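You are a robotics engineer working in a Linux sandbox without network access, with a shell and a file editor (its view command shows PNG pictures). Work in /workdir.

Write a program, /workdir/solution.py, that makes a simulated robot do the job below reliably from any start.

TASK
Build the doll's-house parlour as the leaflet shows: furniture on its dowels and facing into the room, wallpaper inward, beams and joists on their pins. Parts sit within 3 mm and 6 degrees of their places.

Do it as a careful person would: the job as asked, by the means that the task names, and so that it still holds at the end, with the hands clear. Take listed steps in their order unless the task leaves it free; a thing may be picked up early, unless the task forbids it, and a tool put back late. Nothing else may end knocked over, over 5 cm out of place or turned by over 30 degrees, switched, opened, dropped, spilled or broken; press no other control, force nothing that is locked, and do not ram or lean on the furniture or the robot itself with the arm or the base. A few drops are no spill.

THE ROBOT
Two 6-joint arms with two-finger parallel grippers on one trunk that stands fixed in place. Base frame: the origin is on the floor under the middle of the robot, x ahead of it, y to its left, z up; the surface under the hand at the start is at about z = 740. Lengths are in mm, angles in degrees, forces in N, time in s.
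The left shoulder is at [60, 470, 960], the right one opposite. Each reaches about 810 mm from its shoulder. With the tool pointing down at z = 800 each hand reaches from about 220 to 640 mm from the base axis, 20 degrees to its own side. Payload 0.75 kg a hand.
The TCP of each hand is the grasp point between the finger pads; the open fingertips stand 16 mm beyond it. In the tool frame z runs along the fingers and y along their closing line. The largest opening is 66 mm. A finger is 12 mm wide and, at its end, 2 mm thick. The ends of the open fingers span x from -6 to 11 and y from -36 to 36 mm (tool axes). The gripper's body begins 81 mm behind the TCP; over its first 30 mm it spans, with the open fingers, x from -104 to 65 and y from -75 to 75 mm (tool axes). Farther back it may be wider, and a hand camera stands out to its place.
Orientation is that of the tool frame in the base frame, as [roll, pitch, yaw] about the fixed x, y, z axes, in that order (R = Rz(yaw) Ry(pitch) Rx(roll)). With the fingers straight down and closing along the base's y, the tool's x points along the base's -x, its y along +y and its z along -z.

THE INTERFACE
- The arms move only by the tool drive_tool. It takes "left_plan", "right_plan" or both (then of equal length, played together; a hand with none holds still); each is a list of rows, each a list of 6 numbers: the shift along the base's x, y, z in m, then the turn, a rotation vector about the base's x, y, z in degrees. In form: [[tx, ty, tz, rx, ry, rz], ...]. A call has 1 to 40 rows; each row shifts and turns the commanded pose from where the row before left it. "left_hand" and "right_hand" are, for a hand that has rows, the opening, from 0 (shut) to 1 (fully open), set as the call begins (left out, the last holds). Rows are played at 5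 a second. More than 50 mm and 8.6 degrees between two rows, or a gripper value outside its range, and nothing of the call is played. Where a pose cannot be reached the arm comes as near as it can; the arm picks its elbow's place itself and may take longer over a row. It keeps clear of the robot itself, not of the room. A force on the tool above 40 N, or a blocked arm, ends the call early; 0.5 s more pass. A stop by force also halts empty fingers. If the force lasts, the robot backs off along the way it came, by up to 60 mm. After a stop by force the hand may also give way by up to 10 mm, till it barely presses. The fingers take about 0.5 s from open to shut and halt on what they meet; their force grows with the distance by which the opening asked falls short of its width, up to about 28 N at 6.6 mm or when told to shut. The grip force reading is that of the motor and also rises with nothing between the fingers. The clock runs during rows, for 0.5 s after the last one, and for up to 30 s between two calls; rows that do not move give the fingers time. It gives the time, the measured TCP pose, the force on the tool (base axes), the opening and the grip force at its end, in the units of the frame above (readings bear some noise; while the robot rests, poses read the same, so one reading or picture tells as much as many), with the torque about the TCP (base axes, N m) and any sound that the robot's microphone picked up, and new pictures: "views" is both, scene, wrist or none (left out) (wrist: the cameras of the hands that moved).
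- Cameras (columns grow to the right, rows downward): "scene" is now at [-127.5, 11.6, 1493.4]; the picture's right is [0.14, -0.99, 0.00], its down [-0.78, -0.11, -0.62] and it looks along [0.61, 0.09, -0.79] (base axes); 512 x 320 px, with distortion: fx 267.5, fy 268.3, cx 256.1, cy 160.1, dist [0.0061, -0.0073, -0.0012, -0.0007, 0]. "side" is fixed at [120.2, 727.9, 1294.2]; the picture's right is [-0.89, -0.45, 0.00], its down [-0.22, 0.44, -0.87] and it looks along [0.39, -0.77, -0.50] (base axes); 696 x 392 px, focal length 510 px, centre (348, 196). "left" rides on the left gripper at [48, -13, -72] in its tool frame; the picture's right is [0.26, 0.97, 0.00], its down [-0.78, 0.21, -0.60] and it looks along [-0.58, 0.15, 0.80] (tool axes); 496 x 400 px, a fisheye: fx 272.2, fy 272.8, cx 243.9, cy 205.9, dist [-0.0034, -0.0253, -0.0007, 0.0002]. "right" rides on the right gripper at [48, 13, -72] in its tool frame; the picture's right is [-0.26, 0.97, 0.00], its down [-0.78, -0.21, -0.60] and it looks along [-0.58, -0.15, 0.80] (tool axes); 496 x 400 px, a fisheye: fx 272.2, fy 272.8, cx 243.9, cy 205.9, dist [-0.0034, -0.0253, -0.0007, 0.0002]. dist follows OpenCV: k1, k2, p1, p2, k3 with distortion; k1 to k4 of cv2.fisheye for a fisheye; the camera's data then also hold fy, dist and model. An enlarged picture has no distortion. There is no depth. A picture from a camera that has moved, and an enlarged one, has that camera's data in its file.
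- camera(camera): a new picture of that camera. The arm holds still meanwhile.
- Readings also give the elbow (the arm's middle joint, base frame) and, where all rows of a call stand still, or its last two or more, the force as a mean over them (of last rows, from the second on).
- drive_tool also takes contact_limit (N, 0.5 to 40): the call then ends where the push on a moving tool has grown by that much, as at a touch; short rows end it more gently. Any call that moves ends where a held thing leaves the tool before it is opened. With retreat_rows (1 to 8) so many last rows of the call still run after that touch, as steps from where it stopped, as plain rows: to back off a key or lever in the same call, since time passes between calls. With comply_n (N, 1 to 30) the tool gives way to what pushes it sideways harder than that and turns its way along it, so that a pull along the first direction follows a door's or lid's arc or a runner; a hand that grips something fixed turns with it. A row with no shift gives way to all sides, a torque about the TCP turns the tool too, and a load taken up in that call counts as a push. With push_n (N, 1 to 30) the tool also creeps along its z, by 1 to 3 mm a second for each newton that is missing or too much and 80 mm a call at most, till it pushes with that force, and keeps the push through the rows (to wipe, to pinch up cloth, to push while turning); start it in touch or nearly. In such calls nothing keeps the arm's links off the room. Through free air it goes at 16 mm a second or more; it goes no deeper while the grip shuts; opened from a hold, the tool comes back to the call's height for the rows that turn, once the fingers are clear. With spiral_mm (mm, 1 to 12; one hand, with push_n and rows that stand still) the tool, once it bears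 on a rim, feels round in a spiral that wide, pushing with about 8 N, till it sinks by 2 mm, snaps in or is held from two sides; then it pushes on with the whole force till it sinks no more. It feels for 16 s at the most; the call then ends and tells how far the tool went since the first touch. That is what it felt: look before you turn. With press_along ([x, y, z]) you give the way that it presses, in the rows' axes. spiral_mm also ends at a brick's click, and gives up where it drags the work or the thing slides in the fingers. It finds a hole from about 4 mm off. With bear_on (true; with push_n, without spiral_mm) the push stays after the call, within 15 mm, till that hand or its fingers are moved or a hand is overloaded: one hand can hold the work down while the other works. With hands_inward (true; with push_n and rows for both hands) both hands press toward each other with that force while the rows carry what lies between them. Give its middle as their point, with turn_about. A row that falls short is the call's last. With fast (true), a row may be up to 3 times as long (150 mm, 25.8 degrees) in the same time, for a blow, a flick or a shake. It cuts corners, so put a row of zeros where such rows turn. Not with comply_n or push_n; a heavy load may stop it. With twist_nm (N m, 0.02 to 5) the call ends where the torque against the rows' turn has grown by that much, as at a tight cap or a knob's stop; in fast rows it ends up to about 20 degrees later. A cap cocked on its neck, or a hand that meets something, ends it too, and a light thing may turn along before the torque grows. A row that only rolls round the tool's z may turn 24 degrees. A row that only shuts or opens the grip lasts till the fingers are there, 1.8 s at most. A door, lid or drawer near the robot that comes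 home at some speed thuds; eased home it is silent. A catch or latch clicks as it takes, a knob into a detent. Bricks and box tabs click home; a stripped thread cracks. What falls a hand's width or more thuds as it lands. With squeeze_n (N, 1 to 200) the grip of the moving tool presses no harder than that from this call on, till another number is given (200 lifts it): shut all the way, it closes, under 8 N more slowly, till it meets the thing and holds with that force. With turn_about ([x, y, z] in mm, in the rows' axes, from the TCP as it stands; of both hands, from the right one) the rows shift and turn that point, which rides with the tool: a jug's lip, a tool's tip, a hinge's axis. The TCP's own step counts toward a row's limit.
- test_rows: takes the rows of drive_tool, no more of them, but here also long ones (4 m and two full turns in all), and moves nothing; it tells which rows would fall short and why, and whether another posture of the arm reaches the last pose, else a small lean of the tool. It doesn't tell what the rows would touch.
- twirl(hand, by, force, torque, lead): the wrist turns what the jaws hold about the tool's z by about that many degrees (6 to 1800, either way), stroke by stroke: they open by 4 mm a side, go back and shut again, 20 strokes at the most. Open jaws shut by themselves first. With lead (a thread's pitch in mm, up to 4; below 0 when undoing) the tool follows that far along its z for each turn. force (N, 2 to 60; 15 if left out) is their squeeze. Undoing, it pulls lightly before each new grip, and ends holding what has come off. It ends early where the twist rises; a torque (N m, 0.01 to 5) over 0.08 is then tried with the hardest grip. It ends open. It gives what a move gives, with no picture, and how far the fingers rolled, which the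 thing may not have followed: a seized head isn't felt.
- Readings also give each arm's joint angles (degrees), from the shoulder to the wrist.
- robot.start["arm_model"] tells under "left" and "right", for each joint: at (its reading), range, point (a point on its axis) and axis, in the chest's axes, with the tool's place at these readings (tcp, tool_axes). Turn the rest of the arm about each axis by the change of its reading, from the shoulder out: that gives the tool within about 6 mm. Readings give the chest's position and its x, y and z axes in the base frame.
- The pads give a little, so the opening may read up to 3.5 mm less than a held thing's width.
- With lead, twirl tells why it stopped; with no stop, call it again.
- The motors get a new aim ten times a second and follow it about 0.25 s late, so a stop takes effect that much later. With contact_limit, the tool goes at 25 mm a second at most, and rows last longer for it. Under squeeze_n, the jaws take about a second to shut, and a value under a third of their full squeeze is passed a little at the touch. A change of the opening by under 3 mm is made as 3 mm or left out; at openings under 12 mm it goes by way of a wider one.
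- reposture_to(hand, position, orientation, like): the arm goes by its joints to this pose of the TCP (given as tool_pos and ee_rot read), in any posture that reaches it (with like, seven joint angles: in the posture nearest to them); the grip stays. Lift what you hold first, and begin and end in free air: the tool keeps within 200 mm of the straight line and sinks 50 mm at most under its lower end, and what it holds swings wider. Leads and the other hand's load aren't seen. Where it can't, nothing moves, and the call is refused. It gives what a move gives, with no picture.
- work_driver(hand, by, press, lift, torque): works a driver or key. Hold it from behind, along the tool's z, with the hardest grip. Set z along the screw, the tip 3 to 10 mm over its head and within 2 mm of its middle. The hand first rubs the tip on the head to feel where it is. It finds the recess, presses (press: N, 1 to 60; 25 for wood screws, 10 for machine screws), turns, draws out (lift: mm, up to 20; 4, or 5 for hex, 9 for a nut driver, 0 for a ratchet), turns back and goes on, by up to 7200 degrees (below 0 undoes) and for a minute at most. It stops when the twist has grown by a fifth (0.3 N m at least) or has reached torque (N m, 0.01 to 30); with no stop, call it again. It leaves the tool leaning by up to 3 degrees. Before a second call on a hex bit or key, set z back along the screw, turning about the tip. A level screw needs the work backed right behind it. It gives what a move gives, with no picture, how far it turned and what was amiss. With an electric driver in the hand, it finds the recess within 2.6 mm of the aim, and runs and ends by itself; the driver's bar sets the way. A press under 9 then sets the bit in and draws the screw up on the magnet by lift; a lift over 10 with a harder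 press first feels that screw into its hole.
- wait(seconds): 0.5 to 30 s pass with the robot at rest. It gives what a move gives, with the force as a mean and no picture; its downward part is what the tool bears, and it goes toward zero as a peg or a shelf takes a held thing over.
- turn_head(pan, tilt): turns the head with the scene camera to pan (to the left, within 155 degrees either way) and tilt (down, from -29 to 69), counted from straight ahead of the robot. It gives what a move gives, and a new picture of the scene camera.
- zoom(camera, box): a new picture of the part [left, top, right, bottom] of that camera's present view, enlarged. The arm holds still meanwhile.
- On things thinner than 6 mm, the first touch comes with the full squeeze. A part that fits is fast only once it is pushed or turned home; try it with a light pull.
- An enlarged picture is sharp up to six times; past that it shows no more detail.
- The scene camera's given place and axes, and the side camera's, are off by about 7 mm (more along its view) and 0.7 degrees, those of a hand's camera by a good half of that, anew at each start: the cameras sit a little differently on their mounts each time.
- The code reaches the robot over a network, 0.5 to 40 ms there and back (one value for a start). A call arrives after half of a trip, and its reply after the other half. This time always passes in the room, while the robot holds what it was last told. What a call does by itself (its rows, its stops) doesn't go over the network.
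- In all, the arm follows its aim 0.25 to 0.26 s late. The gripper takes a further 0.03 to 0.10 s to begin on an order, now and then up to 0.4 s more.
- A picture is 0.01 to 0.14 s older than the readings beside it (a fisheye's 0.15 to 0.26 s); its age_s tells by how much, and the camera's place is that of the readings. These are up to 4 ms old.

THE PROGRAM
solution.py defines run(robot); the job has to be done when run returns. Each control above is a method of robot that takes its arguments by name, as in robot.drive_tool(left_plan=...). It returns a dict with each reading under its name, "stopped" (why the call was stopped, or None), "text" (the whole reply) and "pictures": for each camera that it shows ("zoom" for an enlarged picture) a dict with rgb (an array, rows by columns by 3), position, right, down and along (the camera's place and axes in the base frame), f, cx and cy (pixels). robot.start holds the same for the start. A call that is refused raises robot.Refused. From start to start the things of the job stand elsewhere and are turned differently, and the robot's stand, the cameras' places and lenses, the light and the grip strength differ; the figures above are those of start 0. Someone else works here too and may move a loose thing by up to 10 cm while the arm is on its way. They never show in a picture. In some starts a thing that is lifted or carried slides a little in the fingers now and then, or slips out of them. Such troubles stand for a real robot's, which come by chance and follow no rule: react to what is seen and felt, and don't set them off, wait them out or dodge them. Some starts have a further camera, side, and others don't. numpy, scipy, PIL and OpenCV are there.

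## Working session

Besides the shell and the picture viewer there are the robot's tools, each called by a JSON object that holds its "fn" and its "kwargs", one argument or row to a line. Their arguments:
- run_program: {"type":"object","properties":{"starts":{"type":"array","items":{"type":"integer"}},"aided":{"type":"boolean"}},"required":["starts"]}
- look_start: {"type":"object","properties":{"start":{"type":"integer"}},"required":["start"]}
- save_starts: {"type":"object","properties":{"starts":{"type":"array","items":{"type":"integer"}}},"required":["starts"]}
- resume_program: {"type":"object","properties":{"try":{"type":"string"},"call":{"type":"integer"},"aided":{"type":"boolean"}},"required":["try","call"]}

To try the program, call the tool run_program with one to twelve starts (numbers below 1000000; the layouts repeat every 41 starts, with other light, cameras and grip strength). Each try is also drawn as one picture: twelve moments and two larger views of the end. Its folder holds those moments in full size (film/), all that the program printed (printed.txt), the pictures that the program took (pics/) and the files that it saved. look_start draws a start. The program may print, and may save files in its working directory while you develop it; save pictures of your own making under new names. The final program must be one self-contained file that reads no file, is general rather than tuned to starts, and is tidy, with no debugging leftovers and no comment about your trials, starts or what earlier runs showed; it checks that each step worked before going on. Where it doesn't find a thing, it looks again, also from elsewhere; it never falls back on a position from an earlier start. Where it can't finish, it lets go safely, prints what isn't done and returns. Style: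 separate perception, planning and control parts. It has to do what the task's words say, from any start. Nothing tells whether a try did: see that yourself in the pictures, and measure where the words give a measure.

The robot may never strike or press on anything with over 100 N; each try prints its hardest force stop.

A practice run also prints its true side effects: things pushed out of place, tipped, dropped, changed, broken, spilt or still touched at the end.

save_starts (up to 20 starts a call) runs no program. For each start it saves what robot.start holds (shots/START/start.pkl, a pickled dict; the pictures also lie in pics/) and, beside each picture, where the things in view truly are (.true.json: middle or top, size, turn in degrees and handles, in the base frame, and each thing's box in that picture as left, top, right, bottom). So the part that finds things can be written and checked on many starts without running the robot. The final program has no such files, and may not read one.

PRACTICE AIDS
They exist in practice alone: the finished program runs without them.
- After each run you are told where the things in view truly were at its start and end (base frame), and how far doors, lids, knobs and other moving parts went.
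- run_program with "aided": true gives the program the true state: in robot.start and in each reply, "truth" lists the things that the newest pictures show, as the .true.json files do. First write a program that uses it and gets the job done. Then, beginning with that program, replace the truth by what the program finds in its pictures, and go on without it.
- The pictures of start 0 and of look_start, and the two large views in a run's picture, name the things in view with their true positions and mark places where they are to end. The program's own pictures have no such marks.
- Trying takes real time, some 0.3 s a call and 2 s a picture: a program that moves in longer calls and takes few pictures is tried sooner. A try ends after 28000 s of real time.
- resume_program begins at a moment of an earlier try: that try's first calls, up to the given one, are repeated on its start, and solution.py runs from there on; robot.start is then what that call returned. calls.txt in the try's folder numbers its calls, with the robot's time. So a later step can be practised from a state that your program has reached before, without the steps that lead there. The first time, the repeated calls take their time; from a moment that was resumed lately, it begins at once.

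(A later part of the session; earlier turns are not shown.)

```bash
cd /workdir; cat src/00_head.py src/10_models.py
```

```text
"""Build the doll's-house parlour with two arms.

The file has four parts: geometry and models, perception, planning and control.
Lengths are in mm and angles in degrees; a pose is a 4 x 4 matrix.
"""
import contextlib
import copy
import itertools

import cv2
import numpy as np
from scipy.ndimage import gaussian_filter1d, maximum_filter1d
from scipy.spatial import ConvexHull
from scipy.spatial.transform import Rotation

# ======================================================================================
# Geometry
# ======================================================================================

X, Y, Z = np.eye(3)


def unit(v):
    v = np.asarray(v, float)
    return v / np.maximum(np.linalg.norm(v, axis=-1, keepdims=True), 1e-12)


def turn(vector):
    """Rotation matrix of a rotation vector in degrees."""
    return cv2.Rodrigues(np.radians(np.asarray(vector, float)))[0]


def turn_vector(matrix):
    return Rotation.from_matrix(matrix[:3, :3]).as_rotvec(degrees=True)


def pose(position=(0, 0, 0), rotation=None):
    T = np.eye(4)
    T[:3, 3] = position
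    if rotation is not None:
        T[:3, :3] = rotation
    return T


def upright(x, y, z, yaw):
    return pose((x, y, z), turn(yaw * Z))


def inverse(T):
    return pose(-T[:3, :3].T @ T[:3, 3], T[:3, :3].T)


def apply(T, points):
    return np.asarray(points, float) @ T[:3, :3].T + T[:3, 3]


def shifted(T, by):
    return pose(T[:3, 3] + by, T[:3, :3])


def motion(twist, pivot):
    """The rigid motion that turns by twist[3:] about pivot and shifts by twist[:3]."""
    R = turn(twist[3:])
    return pose(pivot + twist[:3] - R @ pivot, R)


def twist_of(M, pivot):
    return np.r_[apply(M, pivot) - pivot, turn_vector(M)]


def gap(A, B):
    """Shift and turn, in the outer frame, that lead from pose A to pose B."""
    return np.r_[B[:3, 3] - A[:3, 3], turn_vector(B[:3, :3] @ A[:3, :3].T)]


def blend(A, B, share):
    step = gap(A, B) * share
    return pose(A[:3, 3] + step[:3], turn(step[3:]) @ A[:3, :3])


def yaw_of(T):
    return np.degrees(np.arctan2(T[1, 0], T[0, 0]))


def lean_of(T):
    return np.degrees(np.arccos(np.clip(T[2, 2], -1, 1)))


def wrap(angle):
    return (angle + 180) % 360 - 180


def slab(z, xs, ys):
    return [(x, y, z) for x in xs for y in ys]


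def brick(xs, ys, zs):
    return slab(zs[0], xs, ys) + slab(zs[1], xs, ys)


class Solid:
    """A convex piece of one colour. Trust says how well its edges match the real thing."""

    def __init__(self, points, colour, trust=1.0):
        self.points, self.colour, self.trust = np.asarray(points, float), colour, trust


def box(xs, ys, zs, colour, trust=1.0):
    return Solid(list(itertools.product(xs, ys, zs)), colour, trust)


def lathe(x, y, profile, colour, trust=1.0, sides=12):
    """A round piece about an upright axis; profile lists (radius, height)."""
    a = np.arange(sides) * 2 * np.pi / sides
    grow = 2 / (1 + np.cos(np.pi / sides))
    return Solid([(x + grow * r * np.cos(t), y + grow * r * np.sin(t), z)
                  for r, z in profile for t in a], colour, trust)


def moved(solid, T):
    return Solid(apply(T, solid.points), solid.colour, solid.trust)


class Shape:
    """Convex solids and printed lines, laid out for ray casting, edge sampling and clearance tests."""

    def __init__(self, solids, lines=()):
        self.solids, self.lines = solids, np.array(lines, float).reshape(-1, 2, 3)
        self.points = np.vstack([s.points for s in solids])
        planes, owner, edges, volumes, first = [], [], [], [], 0
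        for index, solid in enumerate(solids):
            hull = ConvexHull(solid.points)
            alike = np.abs(hull.equations[:, None] - hull.equations).max(-1) < 1e-5
            kept, face = np.unique(alike.argmax(1), return_inverse=True)
            for a, neighbours in enumerate(hull.neighbors):
                for k, b in enumerate(neighbours):
                    if face[a] < face[b]:
                        ends = np.delete(hull.simplices[a], k) + first
                        edges.append((*ends, face[a] + len(owner), face[b] + len(owner)))
            planes.append(hull.equations[kept])
            volumes.append(hull.volume)
            owner += [index] * len(kept)
            first += len(solid.points)
        self.planes, self.owner, self.edges = np.vstack(planes), np.array(owner), np.array(edges)
        normals = self.planes[:, :3]
        self.creased = (normals[self.edges[:, 2]] * normals[self.edges[:, 3]]).sum(1) < 0.6
        self.colours = np.array([solids[i].colour for i in owner], float)
        self.trust = np.array([solids[i].trust for i in owner])
        self.low, self.high = self.points.min(0), self.points.max(0)
        self.middle = (self.low + self.high) / 2
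        self.centre = np.average([s.points.mean(0) for s in solids], axis=0, weights=volumes)
        self.radius = np.linalg.norm(self.points - self.middle, axis=1).max()
        spans = [np.c_[s.points.min(0), s.points.max(0)] for s in solids]
        self.blocks = np.array([brick(*span) for span in spans if np.ptp(span, axis=1).min() > 0.6], float)

    def cast(self, origin, rays):
        """For rays from one origin: one over the distance to the first hit (0: none), and its face."""
        height = self.planes[:, :3] @ origin + self.planes[:, 3]
        height[np.abs(height) < 1e-6] = 1e-6
        outside = np.bincount(self.owner, height > 0) > 0
        front = np.flatnonzero(height > 0)
        back = np.flatnonzero((height < 0) & outside[self.owner])
        if not len(front):
            return np.zeros(len(rays)), np.zeros(len(rays), int)
        slopes = (-self.planes[:, :3] / height[:, None]).astype(np.float32)
        rays = rays.T.astype(np.float32)
        entries = slopes[front] @ rays
        starts = np.flatnonzero(np.diff(self.owner[front], prepend=-1))
        enter = np.minimum.reduceat(entries, starts)
        leave = np.maximum.reduceat(slopes[back] @ rays,
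                                    np.flatnonzero(np.diff(self.owner[back], prepend=-1)))
        enter[(enter <= leave) | (enter < 0)] = 0
        solid = np.flatnonzero(outside)[enter.argmax(0)]
        entries[self.owner[front][:, None] != solid] = np.inf
        return enter.max(0), front[entries.argmin(0)]


class Body:
    """A shape at a pose."""

    def __init__(self, name, shape, at=None):
        self.name, self.shape, self.pose = name, shape, np.eye(4) if at is None else at

    @property
    def middle(self):
        return apply(self.pose, self.shape.middle)


# ======================================================================================
# Models. The kit frame has its origin under the middle of the parlour floor, on the mat,
# with x to the back of the room and y to its left. A part's own frame has x along its
# long side and its front towards -y, with the origin in the middle of its foot.
# ======================================================================================

GREEN, BENCH, PINE, OAK, DARK = (98, 128, 108), (180, 160, 106), (164, 138, 88), (202, 165, 90), (78, 70, 58)
RUG, CREAM, BLACK, DOWEL, WALNUT = (164, 71, 63), (215, 208, 148), (18, 17, 14), (205, 188, 130), (98, 71, 46)
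PALE, WHITE, BLUE, RUBBER = (210, 196, 135), (220, 232, 208), (58, 77, 108), (30, 29, 26)

FLOOR_TOP, BENCH_TOP = 18.0, -10.0
MAT_X, MAT_Y = (-190.0, 130.0), (-400.0, 400.0)
BENCH_X, BENCH_Y = (-240.0, 560.0), 645.0
SOCKETS = [(x, y) for x in (65, -65) for y in (100, -100)]
POST_HEIGHT, WALL_HEIGHT, BEAM_HEIGHT = 110.0, 108.0, 9.5


def both(size):
    return np.array([-size, size], float)


def peg(x, y, z, radius, height, trust):
    return lathe(x, y, [(radius, z), (radius, z + height - 1.3), (radius - 0.9, z + height)], DOWEL, trust)


def patch(x, y, z, radius, colour):
    return lathe(x, y, [(radius, z), (radius, z + 0.05)], colour, 0.4)


def dial(x, y, z, radius, colour):
    return moved(patch(0, 0, 0, radius, colour), pose((x, y, z), turn(90 * X)))


def cushion(xs, ys, zs, bevel=1.5):
    spans = [(min(s), max(s)) for s in (xs, ys, zs)]
    points = [p for k in range(3) for p in itertools.product(
        *[(low, high) if j == k else (low + bevel, high - bevel) for j, (low, high) in enumerate(spans)])]
    return Solid(points, BLUE, 0.6)


def mat_shape():
    lines = [[(x, MAT_Y[0], 0), (x, MAT_Y[1], 0)] for x in 50 * np.arange(-3, 4) - 30.55]
    lines += [[(MAT_X[0], y, 0), (MAT_X[1], y, 0)] for y in 50 * np.arange(-7, 8) - 0.42]
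    return Shape([box((-190, 129.2), both(399.85), (-0.05, 0), GREEN),
                  box((-189.99, 129.19), both(399.84), (BENCH_TOP, -0.02), (150, 110, 60)),
                  box(BENCH_X, both(BENCH_Y), (-40, BENCH_TOP), BENCH, 1e-9)], lines)


DOWELS = [(52, 74), (52, 48), (52, 18), (52, -18), (53, -63), (-18, 32), (-8.84, -34.63), (-19.16, -49.37)]


def floor_shape():
    top = FLOOR_TOP - 0.15
    solids = [box(both(83.1), both(118), (0, top), DARK), box(both(83.11), both(94.75), (top - 0.01, top + 0.02), OAK),
              box((-59.9, 19.8), (-76, 68.5), (top, top + 0.04), CREAM, 0.3),
              box((-58, 17.9), (-74.1, 66.6), (top, top + 0.06), RUG)]
    solids += [box(x + both(5.2), y + both(5.2), (top, top + 0.03), BLACK, 0.5) for x, y in SOCKETS]
    solids += [peg(x, y, top, 2.45, 6.6, 0.5) for x, y in DOWELS]
    for side in (-1, 1):
        solids += [box(side * np.array([84.1, 92]), both(60), (0, 7.5), PINE),
                   box(both(50), side * np.array([119, 127]), (0, 7.5), PINE)]
    border = [(x, y, top + 0.06) for x, y in ((-49.6, -65.7), (9.5, -65.7), (9.5, 58.2), (-49.6, 58.2))]
    return Shape(solids, [(border[k], border[k - 1]) for k in range(4)])


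def wall_rack_shape():
    solids = []
    for x, side in itertools.product((-45.1, 24.8, 94.8), (-1, 1)):
        xs = x + side * np.array([3, 9.9])
        solids.append(box(xs, 272 + both(55.8), (0, 5.3), PINE))
        solids += [box(xs, 272 + end + both(3.8), (5.3, 17.3), PINE) for end in (-50, 50)]
    return Shape(solids)


FIXTURES = [Body("mat", mat_shape()), Body("floor", floor_shape()), Body("wall rack", wall_rack_shape()),
            Body("post rack", Shape([box(-145 + both(16), 272 + both(96), (0, 14), PINE)])),
            Body("rails", Shape([box((-45, 113.9), y + both(3.9), (0, 7.8), PINE) for y in (-330, -220.3)]))]


def fireplace_shape():
    return Shape([box(both(28), both(8.95), (0, 8.2), WHITE), box(both(28), both(8.95), (48.2, 51.8), WHITE),
                  box(both(26), (-4.9, 8.94), (38.2, 48.2), WHITE), box(both(16), (6.4, 8.93), (8.2, 38.2), (36, 36, 32))]
                 + [box((16 * s, 26 * s), (-4.9, 8.94), (8.2, 38.2), WHITE) for s in (-1, 1)])


def dresser_shape():
    return Shape([box(both(23), both(8.9), (0, 36.1), PALE), box(both(23), (-1.8, 8.9), (36.1, 76.2), PALE),
                  box(both(23), (-4.85, 8.9), (76.2, 78.9), PALE),
                  box(both(22.9), (-1.82, -1.8), (36.1, 76.2), (125, 115, 75), 0.3)]
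                 + [dial(x, -1.82, z, 5, WHITE) for x in (-14.5, 0, 14.5) for z in (47.5, 66)])


def clock_shape():
    return Shape([box(both(10.9), both(7.8), (0, 7.8), WALNUT), box(both(9.9), both(6.6), (7.8, 22), WALNUT),
                  box(both(7.4), (-5.2, 6.2), (22, 64.4), WALNUT), box(both(9.9), both(6.8), (64.4, 84.9), WALNUT),
                  dial(0, -6.8, 74.5, 7.6, WHITE)])


def armchair_shape():
    return Shape([box(both(16.85), both(15.85), (0, 9.2), WALNUT), cushion(both(11), (-15.75, 9.2), (7.7, 18.6)),
                  cushion(both(16.8), (9.2, 15.8), (7.7, 43.85))]
                 + [cushion((11 * s, 16.8 * s), (-15.75, 9.2), (7.7, 27.9)) for s in (-1, 1)])


def table_shape():
    return Shape([lathe(0, 0, [(13.65, 0), (13.65, 7.9)], WALNUT, sides=24), lathe(0, 0, [(5.6, 7.9), (5.6, 26)], WALNUT),
                  lathe(0, 0, [(20.95, 26), (20.95, 33)], (108, 80, 56), sides=24)])


def post_shape():
    corners = [box((2.8 * a, 8.75 * a), (2.8 * b, 8.75 * b), (0, POST_HEIGHT + 0.01), WALNUT) for a in (-1, 1) for b in (-1, 1)]
    return Shape(corners + [box(both(4.85), both(4.85), (0, POST_HEIGHT), WALNUT, 0.3), peg(0, 0, POST_HEIGHT, 3, 11, 1),
                            box(both(4.8), both(4.8), (-11, 0), DOWEL)])


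def wall_shape(half, paper, fittings):
    """A papered panel; fittings lists (half width, heights, how far proud, colour, trust)."""
    return Shape([box(both(half), both(2), (0, 107.6), PALE),
                  box(both(half + 0.01), (-2.02, -2), (32.9, 107.61), paper),
                  box(both(half + 0.01), (-2.02, -2), (-0.01, 32.9), (205, 215, 190))]
                 + [box(both(w), (-2 - proud, -2), zs, colour, trust) for w, zs, proud, colour, trust in fittings])


def beam_shape():
    return Shape([box(both(108.8), both(9), (0, BEAM_HEIGHT), WALNUT)]
                 + [peg(x, 0, BEAM_HEIGHT, 2.35, 9.4, 0.6) for x in both(36)]
                 + [patch(x, 0, BEAM_HEIGHT, 3.6, (30, 24, 18)) for x in both(100)])


def joist_shape():
    return Shape([box(both(74), both(6.5), (0, 8.7), PALE)] + [patch(x, 0, 8.7, 2.95, (78, 66, 40)) for x in both(65)])


SHAPES = {
    "fireplace": fireplace_shape(), "dresser": dresser_shape(), "clock": clock_shape(),
    "armchair": armchair_shape(), "table": table_shape(), "post": post_shape(),
    "long wall": wall_shape(94.35, (232, 222, 128), [(17.8, (61.9, 87.6), 1.5, (200, 165, 65), 0.5),
                                                    (15.3, (64.4, 85.1), 1.52, (135, 175, 155), 0.4)]),
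    "door wall": wall_shape(59.25, (215, 166, 152), [(18.8, (0.1, 82.5), 0.5, (102, 88, 62), 1)]),
    "window wall": wall_shape(59.25, (134, 177, 135), [(21.9, (34.2, 89.8), 1.5, WHITE, 1),
                                                      (18.9, (37.7, 86.3), 1.52, (125, 170, 195), 0.4)]),
    "beam": beam_shape(), "joist": joist_shape()}

TURNS = {"table": 24, "post": 4, "beam": 2, "joist": 2}
SYMMETRIES = {kind: np.array([upright(0, 0, 0, 360 * k / TURNS.get(kind, 1)) for k in range(TURNS.get(kind, 1))])
              for kind in SHAPES}


class Book(dict):
    """A table whose entries are worked out when first asked for."""

    def __init__(self, make):
        super().__init__()
        self.make = make

    def __missing__(self, key):
        self[key] = self.make(key)
        return self[key]


def finger_shape(side, trust, grow=0.0):
    """One finger in the tool frame, with the hand shut."""
    wider = both(grow)
    tip = slab(16 + grow, wider + (-1.1, 8.9), wider + (-0.1, 1.4))
    knuckle = slab(-34, wider + (-18.7, 18.7), wider + (4.7, 23.4))
    root = (slab(-34.01, wider + (-19.7, 20.7), wider + (4.2, 25)) + slab(-46, wider + (-27, 30), wider + (4, 27))
            + slab(-56, wider + (-27, 30), wider + (4.5, 27)) + slab(-78, (-20, 20), wider + (5, 28)))
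    return Shape([Solid(np.array(tip + knuckle) * (1, side, 1), RUBBER, trust),
                  Solid(np.array(root) * (1, side, 1), RUBBER, 0)])


FINGERS = {side: finger_shape(side, 1) for side in (-1, 1)}
FINGER_MASKS = {side: finger_shape(side, 0, 1.2) for side in (-1, 1)}
FULL_OPENING = 66.0
```

```bash
cd /workdir; cat src/20_vision.py
```

```text
# ======================================================================================
# Perception: pictures, and fitting models to their edges
# ======================================================================================

class View:
    """One picture with its lens, and the camera's pose."""

    def __init__(self, picture):
        axes = np.array([picture["right"], picture["down"], picture["along"]], float).T
        u, _, v = np.linalg.svd(axes)
        self.read_pose = pose(picture["position"], u @ v)
        self.pose = self.read_pose.copy()
        self.focal = np.array([picture["f"], picture.get("fy", picture["f"])], float)
        self.centre = np.array([picture["cx"], picture["cy"]], float)
        self.lens = np.array(picture.get("dist", np.zeros(5)), float)
        self.fisheye = picture.get("model") == "fisheye"
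        self.rgb = np.asarray(picture["rgb"], np.float32)
        self.size = np.array(self.rgb.shape[1::-1])
        self.doubt, self.masks = np.zeros((6, 6)), []

    def slack(self, pivot):
        """Covariance, about pivot, of how far a model there may seem off in this view alone."""
        line = pivot - self.pose[:3, 3]
        slack = repivot(self.doubt, self.pose[:3, 3], pivot) + spread_of(0.08 + 0.1 * np.linalg.norm(line) / self.focal[0], 0.12)
        slack[:3, :3] += np.outer(line, line) * 0.008 ** 2
        return slack

    def _bend(self, xy):
        """Lens distortion of ideal picture coordinates."""
        k, r2 = self.lens, (xy ** 2).sum(-1, keepdims=True)
        if self.fisheye:
            return xy * (1 + r2 * (k[0] + r2 * (k[1] + r2 * (k[2] + r2 * k[3]))))
        slant = k[[3, 2]]
        return (xy * (1 + r2 * (k[0] + r2 * (k[1] + r2 * k[4])))
                + 2 * xy * (xy @ slant)[..., None] + r2 * slant)

    def project(self, points):
        """Pixels of points; those behind the camera come out far outside the picture."""
        p = (np.asarray(points, float) - self.pose[:3, 3]) @ self.pose[:3, :3]
        r = np.hypot(p[..., :1], p[..., 1:2]) + 1e-9
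        angle = np.arctan2(r, p[..., 2:])
        limit = 1.3 if self.fisheye or not self.lens.any() else 0.95
        xy = p[..., :2] / r * (angle if self.fisheye else np.tan(np.minimum(angle, limit)))
        return np.where(angle < limit, self._bend(xy) * self.focal + self.centre, -1e4)

    def rays(self, pixels):
        seen = (np.asarray(pixels, float) - self.centre) / self.focal
        xy = seen.copy()
        for _ in range(8 if self.lens.any() else 0):
            xy += seen - self._bend(xy)
        if self.fisheye:
            angle = np.linalg.norm(xy, axis=-1, keepdims=True) + 1e-9
            local = np.concatenate([xy / angle * np.sin(angle), np.cos(angle)], -1)
        else:
            local = unit(np.concatenate([xy, np.ones_like(xy[..., :1])], -1))
        return local @ self.pose[:3, :3].T

    def inside(self, pixels, margin=4):
        ok = ((pixels > margin) & (pixels < self.size - 1 - margin)).all(-1)
        if self.fisheye:
            ok &= np.linalg.norm((pixels - self.centre) / self.focal, axis=-1) < 0.98
        return ok

    def sample(self, pixels, image=None):
        pixels = pixels.astype(np.float32)
        return cv2.remap(self.rgb if image is None else image, pixels[..., 0], pixels[..., 1],
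                         cv2.INTER_LINEAR, borderMode=cv2.BORDER_REPLICATE)


SHADE = np.array([0.58, 0.56, 0.5])


class Hits:
    """What rays from one point meet first among some bodies."""

    def __init__(self, bodies, origin, rays):
        count = len(rays)
        nearness, self.trust = np.zeros(count), np.ones(count)
        self.body, self.face = np.full(count, -1), np.full(count, -1)
        self.normal, self.albedo = np.zeros((count, 3)), np.full((count, 3), np.nan)
        for index, body in enumerate(bodies):
            shape, R = body.shape, body.pose[:3, :3]
            towards = body.middle - origin
            reach = towards @ towards - shape.radius ** 2
            chosen = np.flatnonzero(rays @ towards > np.sqrt(reach)) if reach > 0 else np.arange(count)
            if not len(chosen):
                continue
            near, face = shape.cast((origin - body.pose[:3, 3]) @ R, rays[chosen] @ R)
            first = near > nearness[chosen]
            chosen, face = chosen[first], face[first]
            nearness[chosen], self.body[chosen], self.face[chosen] = near[first], index, face
            self.normal[chosen] = shape.planes[face, :3] @ R.T
            self.albedo[chosen], self.trust[chosen] = shape.colours[face], shape.trust[face]
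        self.distance = 1 / np.maximum(nearness, 1e-6)
        self.colour = self.albedo * (SHADE + (1 - SHADE) * np.maximum(self.normal[:, 2:], 0))


def tone(rgb):
    """Brightness and two hue values, in which exposure, colour cast and shade are offsets."""
    mix = np.array([[0.35, 0.45, 0.2], [1, -1, 0], [0.5, 0.5, -1]], np.float32)
    return np.log(np.maximum(rgb, 0) + 12) @ mix.T


class Outline:
    """Points on the visible edges of some bodies, with how each edge should look in a view."""

    def __init__(self, view, bodies, others=(), spacing=4.0, most=1200):
        self.view, eye = view, view.pose[:3, 3]
        found = [self._candidates(index, body, spacing) for index, body in enumerate(bodies)]
        points, tangents, owner, trust, is_line, source = (np.concatenate(c) for c in zip(*found))
        pixels = view.project(points)
        keep = np.flatnonzero(view.inside(pixels))
        keep = keep[np.unique(np.linspace(0, len(keep) - 1, min(len(keep), 3 * most)).astype(int))]
        points, tangents, pixels, is_line = points[keep], tangents[keep], pixels[keep], is_line[keep]
        along = unit(view.project(points + 0.05 * tangents) - pixels)
        across = along[:, ::-1] * (1, -1)
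        offsets = np.array([-2.6, -0.5, 0.5, 2.6])
        rays = view.rays(pixels + offsets[:, None, None] * across)
        hits = Hits(list(bodies) + list(others), eye, rays.reshape(-1, 3))
        colour, normal = hits.colour.reshape(4, -1, 3), hits.normal.reshape(4, -1, 3)
        distance = np.linalg.norm(points - eye, axis=1)
        nearest = hits.distance.reshape(4, -1)
        slack = 1 + 4 * distance / view.focal[0]
        own = (hits.body.reshape(4, -1) == owner[keep]) & (np.abs(nearest - distance) < 3 * slack)
        visible = own[1:3].any(0) & (nearest[1:3].min(0) > distance - 3 * slack)
        blocked = (hits.trust.reshape(4, -1) == 0).any(0)
        tones = tone(colour)
        step = tones[2] - tones[1]
        unknown = np.isnan(step).any(1)
        differs = (unknown | (np.abs(step).max(1) > 0.06) | ((normal[1] * normal[2]).sum(1) < 0.6)
                   | (np.abs(nearest[1] - nearest[2]) > 6 * slack))
        change = np.nan_to_num(np.abs(tones[[0, 3]] - tones[[1, 2]])).max((0, 2))
        crowded = change > 0.08 + 0.25 * np.nan_to_num(np.abs(step).max(1))
        good = np.flatnonzero(visible & ~blocked & np.where(is_line, ~differs & ~crowded, differs))
        good = good[np.unique(np.linspace(0, len(good) - 1, min(len(good), most)).astype(int))]
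        self.points, self.pixels, self.across = points[good], pixels[good], across[good]
        self.step, self.is_line, self.distance = step[good], is_line[good], distance[good]
        self.owner, self.source = owner[keep][good], source[keep][good]
        self.trust = trust[keep][good] * np.where(crowded[good], 0.35, 1)
        sheet = np.cross(rays[1], tangents)[good]
        self.gradient = sheet / ((sheet * (rays[2] - rays[1])[good]).sum(1) * self.distance + 1e-12)[:, None]

    def _candidates(self, index, body, spacing):
        shape, view = body.shape, self.view
        eye = apply(inverse(body.pose), view.pose[:3, 3])
        facing = shape.planes[:, :3] @ eye + shape.planes[:, 3] > 0
        a, b = facing[shape.edges[:, 2]], facing[shape.edges[:, 3]]
        trust = shape.trust[shape.edges[:, 2]]
        chosen = np.flatnonzero(((a != b) | (a & shape.creased)) & (trust > 0))
        ends = np.vstack([shape.points[shape.edges[chosen, :2]], shape.lines])
        trust = np.r_[trust[chosen], np.full(len(shape.lines), 0.6)]
        name = np.r_[chosen, -1 - np.arange(len(shape.lines))]
        run = ends[:, 1] - ends[:, 0]
        sweep = np.arccos(np.clip((unit(ends[:, 0] - eye) * unit(ends[:, 1] - eye)).sum(1), -1, 1))
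        count = np.floor(sweep * view.focal[0] / spacing + name * 0.618 % 1).astype(int)
        edge = np.repeat(np.arange(len(ends)), count)
        share = (np.arange(len(edge)) - np.repeat(np.cumsum(count) - count, count) + 0.5) / count[edge]
        return (apply(body.pose, ends[edge, 0] + share[:, None] * run[edge]),
                unit(run[edge]) @ body.pose[:3, :3].T, np.full(len(edge), index), trust[edge],
                name[edge] < 0, np.c_[name[edge], share])

    def __len__(self):
        return len(self.points)

    def search(self, reach):
        """Score, for each point, the places across its edge where the picture may show that edge."""
        self.offsets = np.arange(-reach - 3, reach + 3.1, 0.5)
        grid = self.pixels[:, None] + self.offsets[:, None] * self.across[:, None]
        along = self.across[:, None, ::-1] * (1, -1)
        rgb = sum(self.view.sample(grid + k * along) for k in (-1.3, 0, 1.3)) / 3
        tones = tone(gaussian_filter1d(rgb, 1.0, axis=1))
        before, after = np.roll(tones, 4, 1), np.roll(tones, -4, 1)
        jump, expected = after - before, self.step[:, None]
        size = np.linalg.norm(jump * (1, 1.5, 1), axis=2)
        spread = (0.4, 0.1, 0.14) + 0.35 * np.abs(expected) + 0.06 * np.abs(expected[..., :1])
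        misfit = np.nan_to_num((((jump - 0.85 * expected) / spread) ** 2).sum(2), nan=1.5)
        score = size ** 2 / (size ** 2 + 0.012) * np.exp(-0.35 * misfit)
        slope = np.linalg.norm(gaussian_filter1d(rgb, 1.3, axis=1, order=1), axis=2)
        if self.is_line.any():
            light = rgb[self.is_line].sum(2)
            slope[self.is_line] = -gaussian_filter1d(light - light.mean(1, keepdims=True), 2.6, axis=1,
                                                     order=2, truncate=6)
            ridge = np.maximum(tones - np.maximum(np.roll(tones, 6, 1), np.roll(tones, -6, 1)), 0)
            ridge = ridge[self.is_line, :, 0]
            score[self.is_line] = ridge ** 2 / (ridge ** 2 + 0.0015)
        left, right = np.roll(slope, 1, 1), np.roll(slope, -1, 1)
        peak = (slope > left) & (slope >= right) & (np.abs(self.offsets) <= reach)
        self.score = np.where(peak & self.view.inside(grid, 1), score, 0)
        self.place = self.offsets + 0.25 * (left - right) / np.minimum(left + right - 2 * slope, -1e-6)
        return self

    def jacobian(self, pivot):
        """Pixels that each point moves across its edge per mm and per degree about pivot."""
        return np.c_[self.gradient, np.radians(np.cross(self.points - pivot, self.gradient))]

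    def match(self, predicted, width):
        """For each point: where its edge lies, near the predicted offset, and how surely."""
        weight = self.score * np.exp(-0.5 * ((self.place - predicted[:, None]) / width) ** 2)
        weight = weight ** 2
        total = weight.sum(1)
        return (weight * self.place).sum(1) / (total + 1e-12), total / (total + 0.06)

    def support(self, predicted, width):
        """How well the picture backs each row of predicted offsets."""
        blurred = maximum_filter1d(self.score, 2 * int(width) + 1, axis=1)
        blurred = gaussian_filter1d(blurred, max(width, 0.8), axis=1)
        blurred[:, [0, -1]] = 0
        index = np.clip(np.rint((predicted - self.offsets[0]) * 2), 0, len(self.offsets) - 1).astype(int)
        return blurred[np.arange(len(self)), index] @ self.trust


class Fit:
    """A rigid motion about a pivot that brings model edges onto picture edges.

    Slacks hold, for each outline, the covariance of what its view alone may be off by.
    """

    def __init__(self, outlines, slacks, pivot, prior, offset, widths, start):
        self.twist, self.own = start, np.zeros((len(outlines), 6))
        jacobians = [o.jacobian(pivot) for o in outlines]
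        for width in widths:
            grams, pulls, self.counts = [], [], []
            for outline, J, slack, own in zip(outlines, jacobians, slacks, self.own):
                place, sure = outline.match(J @ (self.twist + own), width)
                weighted = J.T * sure * outline.trust / (1.5 * width ** 2)
                damping = np.linalg.inv(np.eye(6) + weighted @ J @ slack)
                grams.append(damping @ weighted @ J)
                pulls.append(damping @ weighted @ place)
                self.counts.append(float(sure @ outline.trust))
            self.information = sum(grams)
            self.twist = np.linalg.solve(self.information + prior, sum(pulls) - prior @ offset)
            self.own = [slack @ (pull - gram @ self.twist) for slack, pull, gram in zip(slacks, pulls, grams)]
        self.covariance = np.linalg.inv(self.information + prior)
        self.count = sum(self.counts)
        self.share = self.count / max(sum(o.trust.sum() for o in outlines), 1e-6)
        self.motion = motion(self.twist, pivot)


def align(outline_of, move, pivot, covariance, rounds=4, slack_of=lambda view: np.zeros((6, 6))):
    """Fit edges, given the covariance of the motion about pivot that may be needed.

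    outline_of() gives the present outlines and move(M) shifts the model by M.
    Returns the last Fit, or None where too little of the model is in view.
    """
    prior, total, fit = np.linalg.inv(covariance), np.eye(4), None
    doubt, random = covariance, np.random.default_rng(0)
    for _ in range(rounds):
        outlines = [o for o in outline_of() if len(o) >= 8]
        if not outlines:
            return None
        jacobians, slacks = [o.jacobian(pivot) for o in outlines], [slack_of(o.view) for o in outlines]
        J = np.vstack(jacobians)
        spread = np.percentile(np.sqrt(((J @ doubt) * J).sum(1)), 80)
        loose = max(np.median(np.sqrt(((j @ slack) * j).sum(1))) for j, slack in zip(jacobians, slacks))
        for o in outlines:
            o.search(int(np.clip(2.6 * np.hypot(spread, loose) + 2, 4, 48)))
        offset = twist_of(total, pivot)
        starts, width = [np.zeros(6)], max(spread, 1.0)
        if spread > 1.5:
            starts, width = _likely_twists(outlines, jacobians, doubt, spread, random), 1.5 + spread / 12
        widths = np.geomspace(1.3 * np.hypot(width, min(loose, 2)), 0.7, 6)
        fits = [Fit(outlines, slacks, pivot, prior, offset, widths, start) for start in starts]
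        fit = max(fits, key=lambda f: f.count - 0.5 * (offset + f.twist) @ prior @ (offset + f.twist))
        move(fit.motion)
        total = fit.motion @ total
        travel = np.percentile(np.abs(J @ fit.twist), 90)
        if travel < 0.7 and spread < 3:
            break
        doubt = doubt * min(1.0, (0.5 + 0.2 * travel) / max(spread, 1e-6)) ** 2
    return fit


def _likely_twists(outlines, jacobians, covariance, spread, random):
    """Search the motions that the covariance allows; returns the few best that differ."""
    root, J = np.linalg.cholesky(covariance), np.vstack(jacobians)
    units = random.normal(size=(int(np.clip(250 * spread, 500, 4000)), 6)) * 1.15
    units[0] = 0
    best = units[:1]
    for share, width in ((0.3, 0.3), (0.12, 0.18), (0.05, 0.08), (0, 0.05)):
        twists = units @ root.T
        value = sum(o.support((twists @ j.T).astype(np.float32), max(1.0, width * spread * 2))
                    for o, j in zip(outlines, jacobians)) - (units ** 2).sum(1)
        best = units[np.argsort(-value)[:40]]
        units = np.vstack([best, np.repeat(best, 15, 0) + share * random.normal(size=(600, 6))])
    kept = []
    for twist in best @ root.T:
        if all(np.std(J @ (twist - other)) > 1.5 for other in kept):
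            kept.append(twist)
    return kept[:4]


def spread_of(shift, angle):
    """Covariance of a motion from the deviations of its shifts and turns."""
    return np.diag(np.r_[np.broadcast_to(shift, 3), np.broadcast_to(angle, 3)].astype(float) ** 2)


def locate_camera(view, landmarks, others, covariance, carried=()):
    """Correct view.pose, and the bodies carried with the camera, by bodies whose poses are known."""
    def move(M):
        for thing in (view, *carried):
            thing.pose = inverse(M) @ thing.pose

    return align(lambda: [Outline(view, landmarks, [*others, *carried])], move, view.pose[:3, 3].copy(), covariance)


def repivot(covariance, old, new):
    """The covariance of a motion about one pivot, as that about another."""
    A = np.eye(6)
    A[:3, 3:] = np.radians(np.cross(np.eye(3), new - old)).T
    return A @ covariance @ A.T
```

```bash
cd /workdir; cat src/22_reckon.py src/23_world.py src/24_kit.py src/25_search.py
```

```text
class Reckoning:
    """Where the kit and the hands truly are, given what the motors read.

    A Kalman filter learns the kit's place and each arm's errors (of its joints' zeros, gears
    and sag, and of its links) from what the hand cameras see. It also follows a remainder that
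    holds only near the present posture.
    """

    ARM = np.r_[[1.6] * 6, [0.5] * 12, [0.3] * 6, [0.06] * 3, [0.12] * 3, [1.0] * 8, [0.5] * 3]
    FLEETING = np.r_[24:30, 38:41]

    def __init__(self, kit):
        self.first_kit, self.last = kit, {}
        self.covariance = np.diag(np.r_[12, 12, 12, 0.8, self.ARM, self.ARM] ** 2)
        self.state = np.zeros(len(self.covariance))

    @property
    def kit(self):
        return pose(self.first_kit[:3, 3] + self.state[:3], turn(self.state[3] * Z) @ self.first_kit[:3, :3])

    def _slots(self, side):
        return 4 + np.arange(len(self.ARM)) + (side < 0) * len(self.ARM)

    @staticmethod
    def _features(side, q):
        links, angle = link_poses(side, q), np.radians(q - (30, 35, 75, 0, 60, 0))
        sag = gravity_levers(side, q) @ (1.0, 0.55, 0.4)
        bend = np.hstack([np.diag(f) for f in (np.ones(6), np.sin(angle), np.cos(angle) - 1, sag, np.ones(6))])
        return bend, np.c_[np.eye(3), links[1, :3, 2], links[2, :3, 2], links[5, :3, :3], np.eye(3)]

    def errors(self, side, q):
        """What has to be added to the joint angles, and then to the tool's position."""
        bend, shift = self._features(side, q)
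        state = self.state[self._slots(side)]
        return bend @ state[:30], shift @ state[30:]

    def tool(self, side, q):
        """The tool's pose in the kit frame at these readings."""
        bend, shift = self.errors(side, q)
        return inverse(self.kit) @ shifted(forward(side, q + bend), shift)

    def readings(self, side, tool):
        """The readings at which the tool has this pose in the kit frame."""
        goal = self.kit @ tool
        q = backward(side, goal)
        for _ in range(3):
            bend, shift = self.errors(side, q)
            q = backward(side, shifted(goal, -shift)) - bend
        return q

    def arrive(self, side, q):
        kept = np.exp(-np.linalg.norm(q - self.last.get(side, q)) / 40)
        self.last[side], slots = q, self._slots(side)[self.FLEETING]
        self.state[slots] *= kept
        self.covariance[slots] *= kept
        self.covariance[:, slots] *= kept
        self.covariance[slots, slots] += (1 - kept ** 2) * self.ARM[self.FLEETING] ** 2

    def _sensitivity(self, side, q, pivot):
        bend, shift = self._features(side, q)
        kit, H = self.kit, np.zeros((6, len(self.state)))
        H[:3, :3], H[:, 3] = -np.eye(3), -np.r_[np.radians(np.cross(Z, apply(kit, pivot) - kit[:3, 3])), Z]
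        H[:, self._slots(side)] = np.c_[joint_motions(side, q + self.errors(side, q)[0], apply(kit, pivot)) @ bend,
                                        np.vstack([shift, 0 * shift])]
        return np.kron(np.eye(2), kit[:3, :3].T) @ H

    def doubt(self, side, q, pivot):
        """Covariance of the hand's pose, as a motion about pivot."""
        H = self._sensitivity(side, q, pivot)
        return H @ self.covariance @ H.T + spread_of(0.25, 0.07)

    def learn(self, side, q, pivot, twist, information):
        """Take in that the hand was seen to lie off by twist."""
        prior = self.doubt(side, q, pivot)
        gain = self.covariance @ self._sensitivity(side, q, pivot).T @ np.linalg.inv(prior)
        self.state += gain @ twist
        self.covariance -= gain @ (prior - np.linalg.inv(np.linalg.inv(prior) + information)) @ gain.T


class Part(Body):
    """A loose part: where it is, how surely, and which hand holds it."""

    def __init__(self, kind, at, doubt):
        super().__init__(kind, SHAPES[kind], at)
        self.doubt, self.holder, self.grip, self.hold, self.place = doubt, None, None, None, None


class World:
    """What is known of the bench and the arms, in the kit frame."""

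    def __init__(self, kit, hands):
        self.reckoning, self.hands, self.parts = Reckoning(kit), hands, []

    def tool(self, hand):
        return self.reckoning.tool(hand.side, hand.q)

    def links(self, hand):
        bend, shift = self.reckoning.errors(hand.side, hand.q)
        return inverse(self.reckoning.kit) @ pose(shift) @ link_poses(hand.side, hand.q + bend)

    def other(self, hand):
        return next(h for h in self.hands if h is not hand)

    def load(self, hand):
        return next((part for part in self.parts if part.holder is hand), None)

    def loose(self):
        return [part for part in self.parts if not part.holder and not part.place]

    def unseat(self, part):
        if part.place:
            part.place.part, part.place = None, None

    def forget(self, part):
        self.unseat(part)
        self.parts.remove(part)

    def refresh(self, _reply=None):
        for hand in self.hands:
            self.reckoning.arrive(hand.side, hand.q)
        for part in self.parts:
            if part.holder:
                part.pose = self.tool(part.holder) @ part.grip

    def attach(self, part, hand):
        part.holder, part.grip = hand, inverse(self.tool(hand)) @ part.pose

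    def finger_masks(self, hand, tool=None):
        tool = self.tool(hand) if tool is None else tool
        return [Body("finger", FINGER_MASKS[s], tool @ pose((0, s * hand.opening / 2, 0))) for s in (-1, 1)]

    def arm_masks(self, hand):
        links = self.links(hand)
        return (self.finger_masks(hand) + [Body("palm", PALM_MASKS[hand.side], links[5])]
                + [Body("link", shape, links[k]) for k, shape in LINK_MASKS.items()])


def find_kit(view):
    """The kit's pose in the frame of view.pose, from a picture of the whole bench; None if it isn't there."""
    cell = 6.0
    xs, ys = np.meshgrid(np.arange(-100, 1200, cell), np.arange(-900, 900, cell), indexing="ij")
    pixels = view.project(np.dstack([xs, ys, np.full_like(xs, 755)]))
    hues = np.ascontiguousarray(tone(view.sample(pixels))[..., 1:], np.float32)
    us, vs = np.meshgrid(np.arange(-432, 433, cell), np.arange(-432, 433, cell), indexing="ij")
    eye = np.array([0, 0, 5000.0])
    plan = Hits(FIXTURES, eye, unit(np.dstack([us, vs, 0 * us]).reshape(-1, 3) - eye))
    pattern = np.nan_to_num(tone(plan.colour)[:, 1:]).reshape(us.shape + (2,)).astype(np.float32)
    region = ((us > MAT_X[0] - 30) & (us < MAT_X[1] + 30) & (np.abs(vs) < MAT_Y[1] + 30)).astype(np.float32)
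    pattern = (pattern - pattern[region > 0].mean(0)) * region[..., None]
    best, middle = (0, None), (len(us) - 1) / 2
    for yaw in range(-90, 91, 5):
        turned = cv2.warpAffine(pattern, cv2.getRotationMatrix2D((middle, middle), yaw, 1), us.shape)
        _, score, _, (column, row) = cv2.minMaxLoc(cv2.matchTemplate(hues, turned, cv2.TM_CCORR))
        if score > best[0]:
            best = score, upright(xs[row, 0] + middle * cell, ys[0, column] + middle * cell, 750, yaw)
    if best[1] is None:
        return None
    read = view.pose
    view.pose = inverse(best[1]) @ read

    def move(M):
        view.pose = inverse(M) @ view.pose

    fit = align(lambda: [Outline(view, FIXTURES)], move, np.zeros(3), spread_of(9, (0.7, 0.7, 2)), rounds=6)
    if fit is None or fit.share < 0.4:
        return None
    level = turn(yaw_of(read @ inverse(view.pose)) * Z)
    return pose(read[:3, 3] - level @ view.pose[:3, 3], level)


# ======================================================================================
# Perception: finding parts wherever and however they lie
# ======================================================================================

def resting_turns(kind):
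    """The rotations in which a part can rest on a level surface, one of each set that look alike."""
    shape, kept = SHAPES[kind], np.zeros((0, 3, 3))
    planes = np.unique(ConvexHull(shape.points).equations.round(5), axis=0)
    step = min(np.degrees(9 / shape.radius), 15)
    for plane in sorted(planes, key=lambda p: p[2]):
        height = -plane[:3] @ shape.centre - plane[3]
        slant = np.linalg.norm(np.cross(planes[:, :3], plane[:3]), axis=1)
        margins = -(planes[:, :3] @ (shape.centre + height * plane[:3]) + planes[:, 3])[slant > 0.01] / slant[slant > 0.01]
        if margins.min() > 0.08 * height:
            down = Rotation.align_vectors([-Z], [plane[:3]])[0].as_matrix()
            for yaw in np.linspace(0, 360, 4 * int(90 / step + 1), endpoint=False):
                alike = turn(yaw * Z) @ down @ SYMMETRIES[kind][:, :3, :3]
                if not (np.einsum("aij,bij->ab", kept, alike) > 1 + 2 * np.cos(np.radians(0.7 * step))).any():
                    kept = np.vstack([kept, alike[:1]])
    return kept


RESTING_TURNS = Book(resting_turns)


def surface(bodies, xy, way=1):
    """Heights at which some bodies are first met from above (or from below); nan where they aren't."""
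    eye = np.r_[xy.mean(0), 4000 * way]
    rays = unit(np.c_[xy, np.zeros(len(xy))] - eye)
    hits = Hits(bodies, eye, rays)
    return np.where(hits.body >= 0, eye[2] + hits.distance * rays[:, 2], np.nan)


def settled(shape, at, ground, tipping=0.0):
    """The poses into which a part would sink on the ground; more than one if it is near tipping."""
    corners, centre = apply(at, shape.points), apply(at, shape.centre)
    low, high = corners.min(0), corners.max(0)
    xy = np.array(list(itertools.product(*[np.arange(low[k] + 0.4, high[k], 1.7) for k in (0, 1)])))
    lift = np.nan_to_num(surface(ground, xy), nan=BENCH_TOP) - surface([Body("", shape, at)], xy, -1)
    cloud = np.c_[xy - centre[:2], lift][np.isfinite(lift)]
    planes = ConvexHull(np.vstack([cloud, cloud[::7] - 99 * Z]), qhull_options="QJ").equations
    planes = planes[planes[:, 2] > 0.85]
    poses = [shifted(at, cloud[:, 2].max() * Z)] if not len(planes) else []
    for offset in tipping * np.array([(0, 0), (1, 0), (-1, 0), (0, 1), (0, -1)] if len(planes) else np.zeros((0, 2))):
        plane = planes[(-(planes[:, :2] @ offset + planes[:, 3]) / planes[:, 2]).argmin()]
        tilt = np.degrees(np.cross(Z, plane[:3])) if plane[2] < 0.9995 else np.zeros(3)
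        rest = motion(np.r_[0, 0, -plane[3] / plane[2], tilt], centre) @ at
        if all(np.linalg.norm(gap(rest, other)) > 4 for other in poses):
            poses.append(rest)
    return poses


def on_free_bench(points):
    return (points[..., 0] > BENCH_X[0]) & (points[..., 0] < MAT_X[1] + 28) & (np.abs(points[..., 1]) < BENCH_Y - 30)


def likeness(seen, expected):
    """From 0 to 1: how well tones match, allowing for light and shade."""
    light = np.maximum(np.abs(seen[..., 0] - expected[..., 0] + 0.12) - 0.33, 0) / 0.25
    warmth = seen[..., 1:] - expected[..., 1:]
    return np.exp(-0.5 * (light ** 2 + (warmth[..., 0] / 0.075) ** 2 + ((warmth[..., 1] - warmth[..., 0]) / 0.1) ** 2))


class Evidence:
    """What a view shows beyond the things already known, for trying out guesses at a part's pose."""

    DIRECTIONS = np.array([(np.cos(a), np.sin(a)) for a in np.arange(8) * np.pi / 8], np.float32)

    def __init__(self, view, known):
        self.view, size = view, tuple(view.size.tolist())
        grid = np.stack(np.meshgrid(*[np.arange(0.5, n, 2) for n in size]), -1)
        hits = Hits(list(known) + view.masks, view.pose[:3, 3], view.rays(grid.reshape(-1, 2)))

        def image(values):
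            return cv2.resize(np.float32(values).reshape(*grid.shape[:2], -1), size, interpolation=cv2.INTER_NEAREST)

        tones = tone(cv2.GaussianBlur(view.rgb, (0, 0), 0.9)).astype(np.float32)
        self.tones, expected = tones, tone(hits.colour)
        misfit = view.sample(grid, tones).reshape(-1, 3) - expected
        on_mat, on_bench = ((hits.albedo == colour).all(1) & (hits.normal[:, 2] > 0.9) for colour in (GREEN, BENCH))
        tint = np.median(misfit[on_mat if on_mat.sum() > 300 else hits.body >= 0], 0)
        if on_bench.sum() > 300:
            expected[on_bench] += np.median(misfit[on_bench], 0) - tint
        self.tones, expected = tones - np.float32(tint), image(np.nan_to_num(expected))
        near = [np.roll(expected, shift, (0, 1)) for shift in ((0, 0), (2, 0), (-2, 0), (0, 2), (0, -2))]
        self.explained = np.max([likeness(self.tones, tones) for tones in near], 0)
        self.shaded = np.maximum(self.explained, 0.6 * likeness(self.tones, expected + np.float32((-0.6, 0.01, 0.02))))
        self.depth = image(np.where(hits.trust > 0, hits.distance, 0) * view.inside(grid.reshape(-1, 2)))
        self.searched = image((hits.trust > 0) & on_free_bench(self.at_height(grid.reshape(-1, 2), BENCH_TOP)))
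        self.known_edges = cv2.dilate(np.float32(np.abs(cv2.Laplacian(expected, -1)).max(2) > 0.1), np.ones((5, 5)))
        slopes = np.stack([cv2.Sobel(tones * np.float32((1, 1.5, 1)), -1, *order) for order in ((1, 0), (0, 1))], -1) / 8
        power = ((slopes @ self.DIRECTIONS.T) ** 2).sum(2)
        total = (slopes ** 2).sum((2, 3))[..., None] + 1e-9
        self.edges = np.float32((power / total) ** 3 * total / (total + 0.035 ** 2) * (1 - 0.4 * self.known_edges[..., None]))
        self.widened = {}

    def _scale(self, point):
        return self.view.focal[0] / np.linalg.norm(point - self.view.pose[:3, 3])

    def at_height(self, pixels, height):
        rays, eye = self.view.rays(pixels), self.view.pose[:3, 3]
        return eye + rays * (height - eye[2]) / np.minimum(rays[..., 2:], -0.05)

    def spots(self, shape, count):
        """(Strength, point) where something of a part's colours shows that nothing known accounts for."""
        colours = np.unique(shape.colours, axis=0)
        fits = np.max([likeness(self.tones, tone(c * shade)) for c in colours for shade in (1, SHADE)], 0)
        busy = cv2.blur(self.edges.max(2) * (1 - self.known_edges), (5, 5))
        strange = np.maximum(1 - self.shaded, 1.5 * np.maximum(busy - 0.25, 0)) * self.searched
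        scale = self._scale(self.at_height(self.view.size / 2, 0))
        heat, found = cv2.GaussianBlur(np.float32(fits * strange), (0, 0), 9 * scale), []
        for _ in range(count):
            _, strength, _, pixel = cv2.minMaxLoc(heat)
            found.append((strength, self.at_height(pixel, 10)))
            cv2.circle(heat, pixel, int(0.9 * shape.radius * scale), 0, -1)
        return found

    def test(self, shape, at, reach=0.0, step=1.0, toll=0.0):
        """The best (score, pose) of a part moved across the view by up to reach mm, at steps of that size.

        The toll is taken off the score as far as the part is in plain sight.
        """
        view, body = self.view, Body("", shape, at)
        scale, corners = self._scale(body.middle), view.project(apply(at, shape.points))
        if not view.inside(corners, -reach * scale).any() or corners.min() < -2000:
            return 0.0, at
        pitch = shape.radius / 11
        outline = Outline(view, [body], (), max(pitch * scale, 2), 160)
        inner = np.stack(np.meshgrid(*[np.arange(a, b, pitch * scale) for a, b in zip(corners.min(0), corners.max(0))]), -1).reshape(-1, 2)
        hits = Hits([body], view.pose[:3, 3], view.rays(inner))
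        inner, distance, colours, normals = (values[hits.body == 0] for values in (inner, hits.distance, hits.colour, hits.normal))
        steps = np.arange(-(reach // step), reach // step + 1) * step * scale
        shifts = np.stack(np.meshgrid(steps, steps), -1).reshape(-1, 1, 2)
        width = 2 * int(0.6 * step * scale + 0.7) + 1
        if width not in self.widened:
            self.widened[width] = cv2.dilate(self.edges, np.ones((width, width)))

        def look(pixels, distances):
            columns, rows = np.clip(np.rint(pixels + shifts), 0, view.size - 1).astype(int).transpose(2, 0, 1)
            return rows, columns, self.depth[rows, columns] > distances - 6 - 0.7 * min(reach, 20)

        rows, columns, seen = look(inner, distance)
        tones, level = self.tones[rows, columns], normals[:, 2] > 0.9
        alike = likeness(tones, np.float32(tone(colours)))
        for glare in (40, 100) if view.fisheye else ():
            alike[:, level] = np.maximum(alike[:, level], 0.8 * likeness(tones[:, level], np.float32(tone(colours[level] + glare))))
        gain = alike - np.maximum(self.shaded[rows, columns], 0.35)
        colour = (gain * seen).sum(1) - 100 * toll * seen.sum(1) / max(len(inner), 1)
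        rows, columns, seen = look(outline.pixels, outline.distance)
        edges = self.widened[width][rows, columns, np.abs(outline.across @ self.DIRECTIONS.T).argmax(1)]
        scores = (colour + 1.6 * ((edges - 0.22 - 0.012 * width) * seen) @ np.sqrt(outline.trust)) / 100
        pixel = view.project(body.middle) + shifts[scores.argmax(), 0]
        return scores.max(), shifted(at, self.at_height(pixel, body.middle[2]) - body.middle) if reach else at

    def guesses(self, kind, spot, ground):
        """The few likeliest poses of a part about some point, each resting on the ground."""
        shape, eye = SHAPES[kind], self.view.pose[:3, 3]
        level = np.nan_to_num(surface(ground, spot[None, :2]), nan=BENCH_TOP)[0].clip(BENCH_TOP, FLOOR_TOP)
        tried = []
        for R in RESTING_TURNS[kind]:
            middle = self.at_height(self.view.project(spot), level + (R @ shape.middle)[2] - (shape.points @ R[2]).min())
            tried.append(self.test(shape, pose(middle - R @ shape.middle, R), 0.75 * shape.radius, max(shape.radius / 18, 2)))
        tried = [self.test(shape, at, shape.radius / 7, 1.2) for _, at in sorted(tried, key=lambda t: -t[0])[:30]]
        found = []
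        for _, at in sorted(tried, key=lambda t: -t[0])[:9]:
            for _ in range(2):
                middle = apply(at, shape.middle)
                rise = apply(settled(shape, at, ground)[0], shape.middle)[2] - middle[2]
                at = shifted(at, (eye - middle) * np.clip(rise, -15, 15) / (eye - middle)[2])
            for rest in settled(shape, at, ground, 6):
                found += [self.test(shape, turned, 4, 1) for turned in
                          (motion(np.r_[0, 0, 0, angle * Z], apply(rest, shape.middle)) @ rest for angle in np.array([-1, 0, 1]) * 170 / shape.radius)]
        return distinct(kind, [(score + 0.15 * (lean_of(at) < 25), at) for score, at in found
                               if on_free_bench(apply(at, shape.middle))], 5)


def difference(kind, A, B):
    """How far a part's corners lie apart at two poses, its symmetries allowed for."""
    shape = SHAPES[kind]
    corners = np.c_[brick(*zip(shape.low, shape.high)), np.ones(8)].T
    return np.linalg.norm(A @ corners - B @ SYMMETRIES[kind] @ corners, axis=1).max(1).min()


def distinct(kind, scored, count):
    """The best of some (score, pose) that differ from each other."""
    kept = []
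    for score, at in sorted(scored, key=lambda entry: -entry[0]):
        if len(kept) < count and all(difference(kind, at, other) > 7 for _, other in kept):
            kept.append((score, at))
    return kept
```

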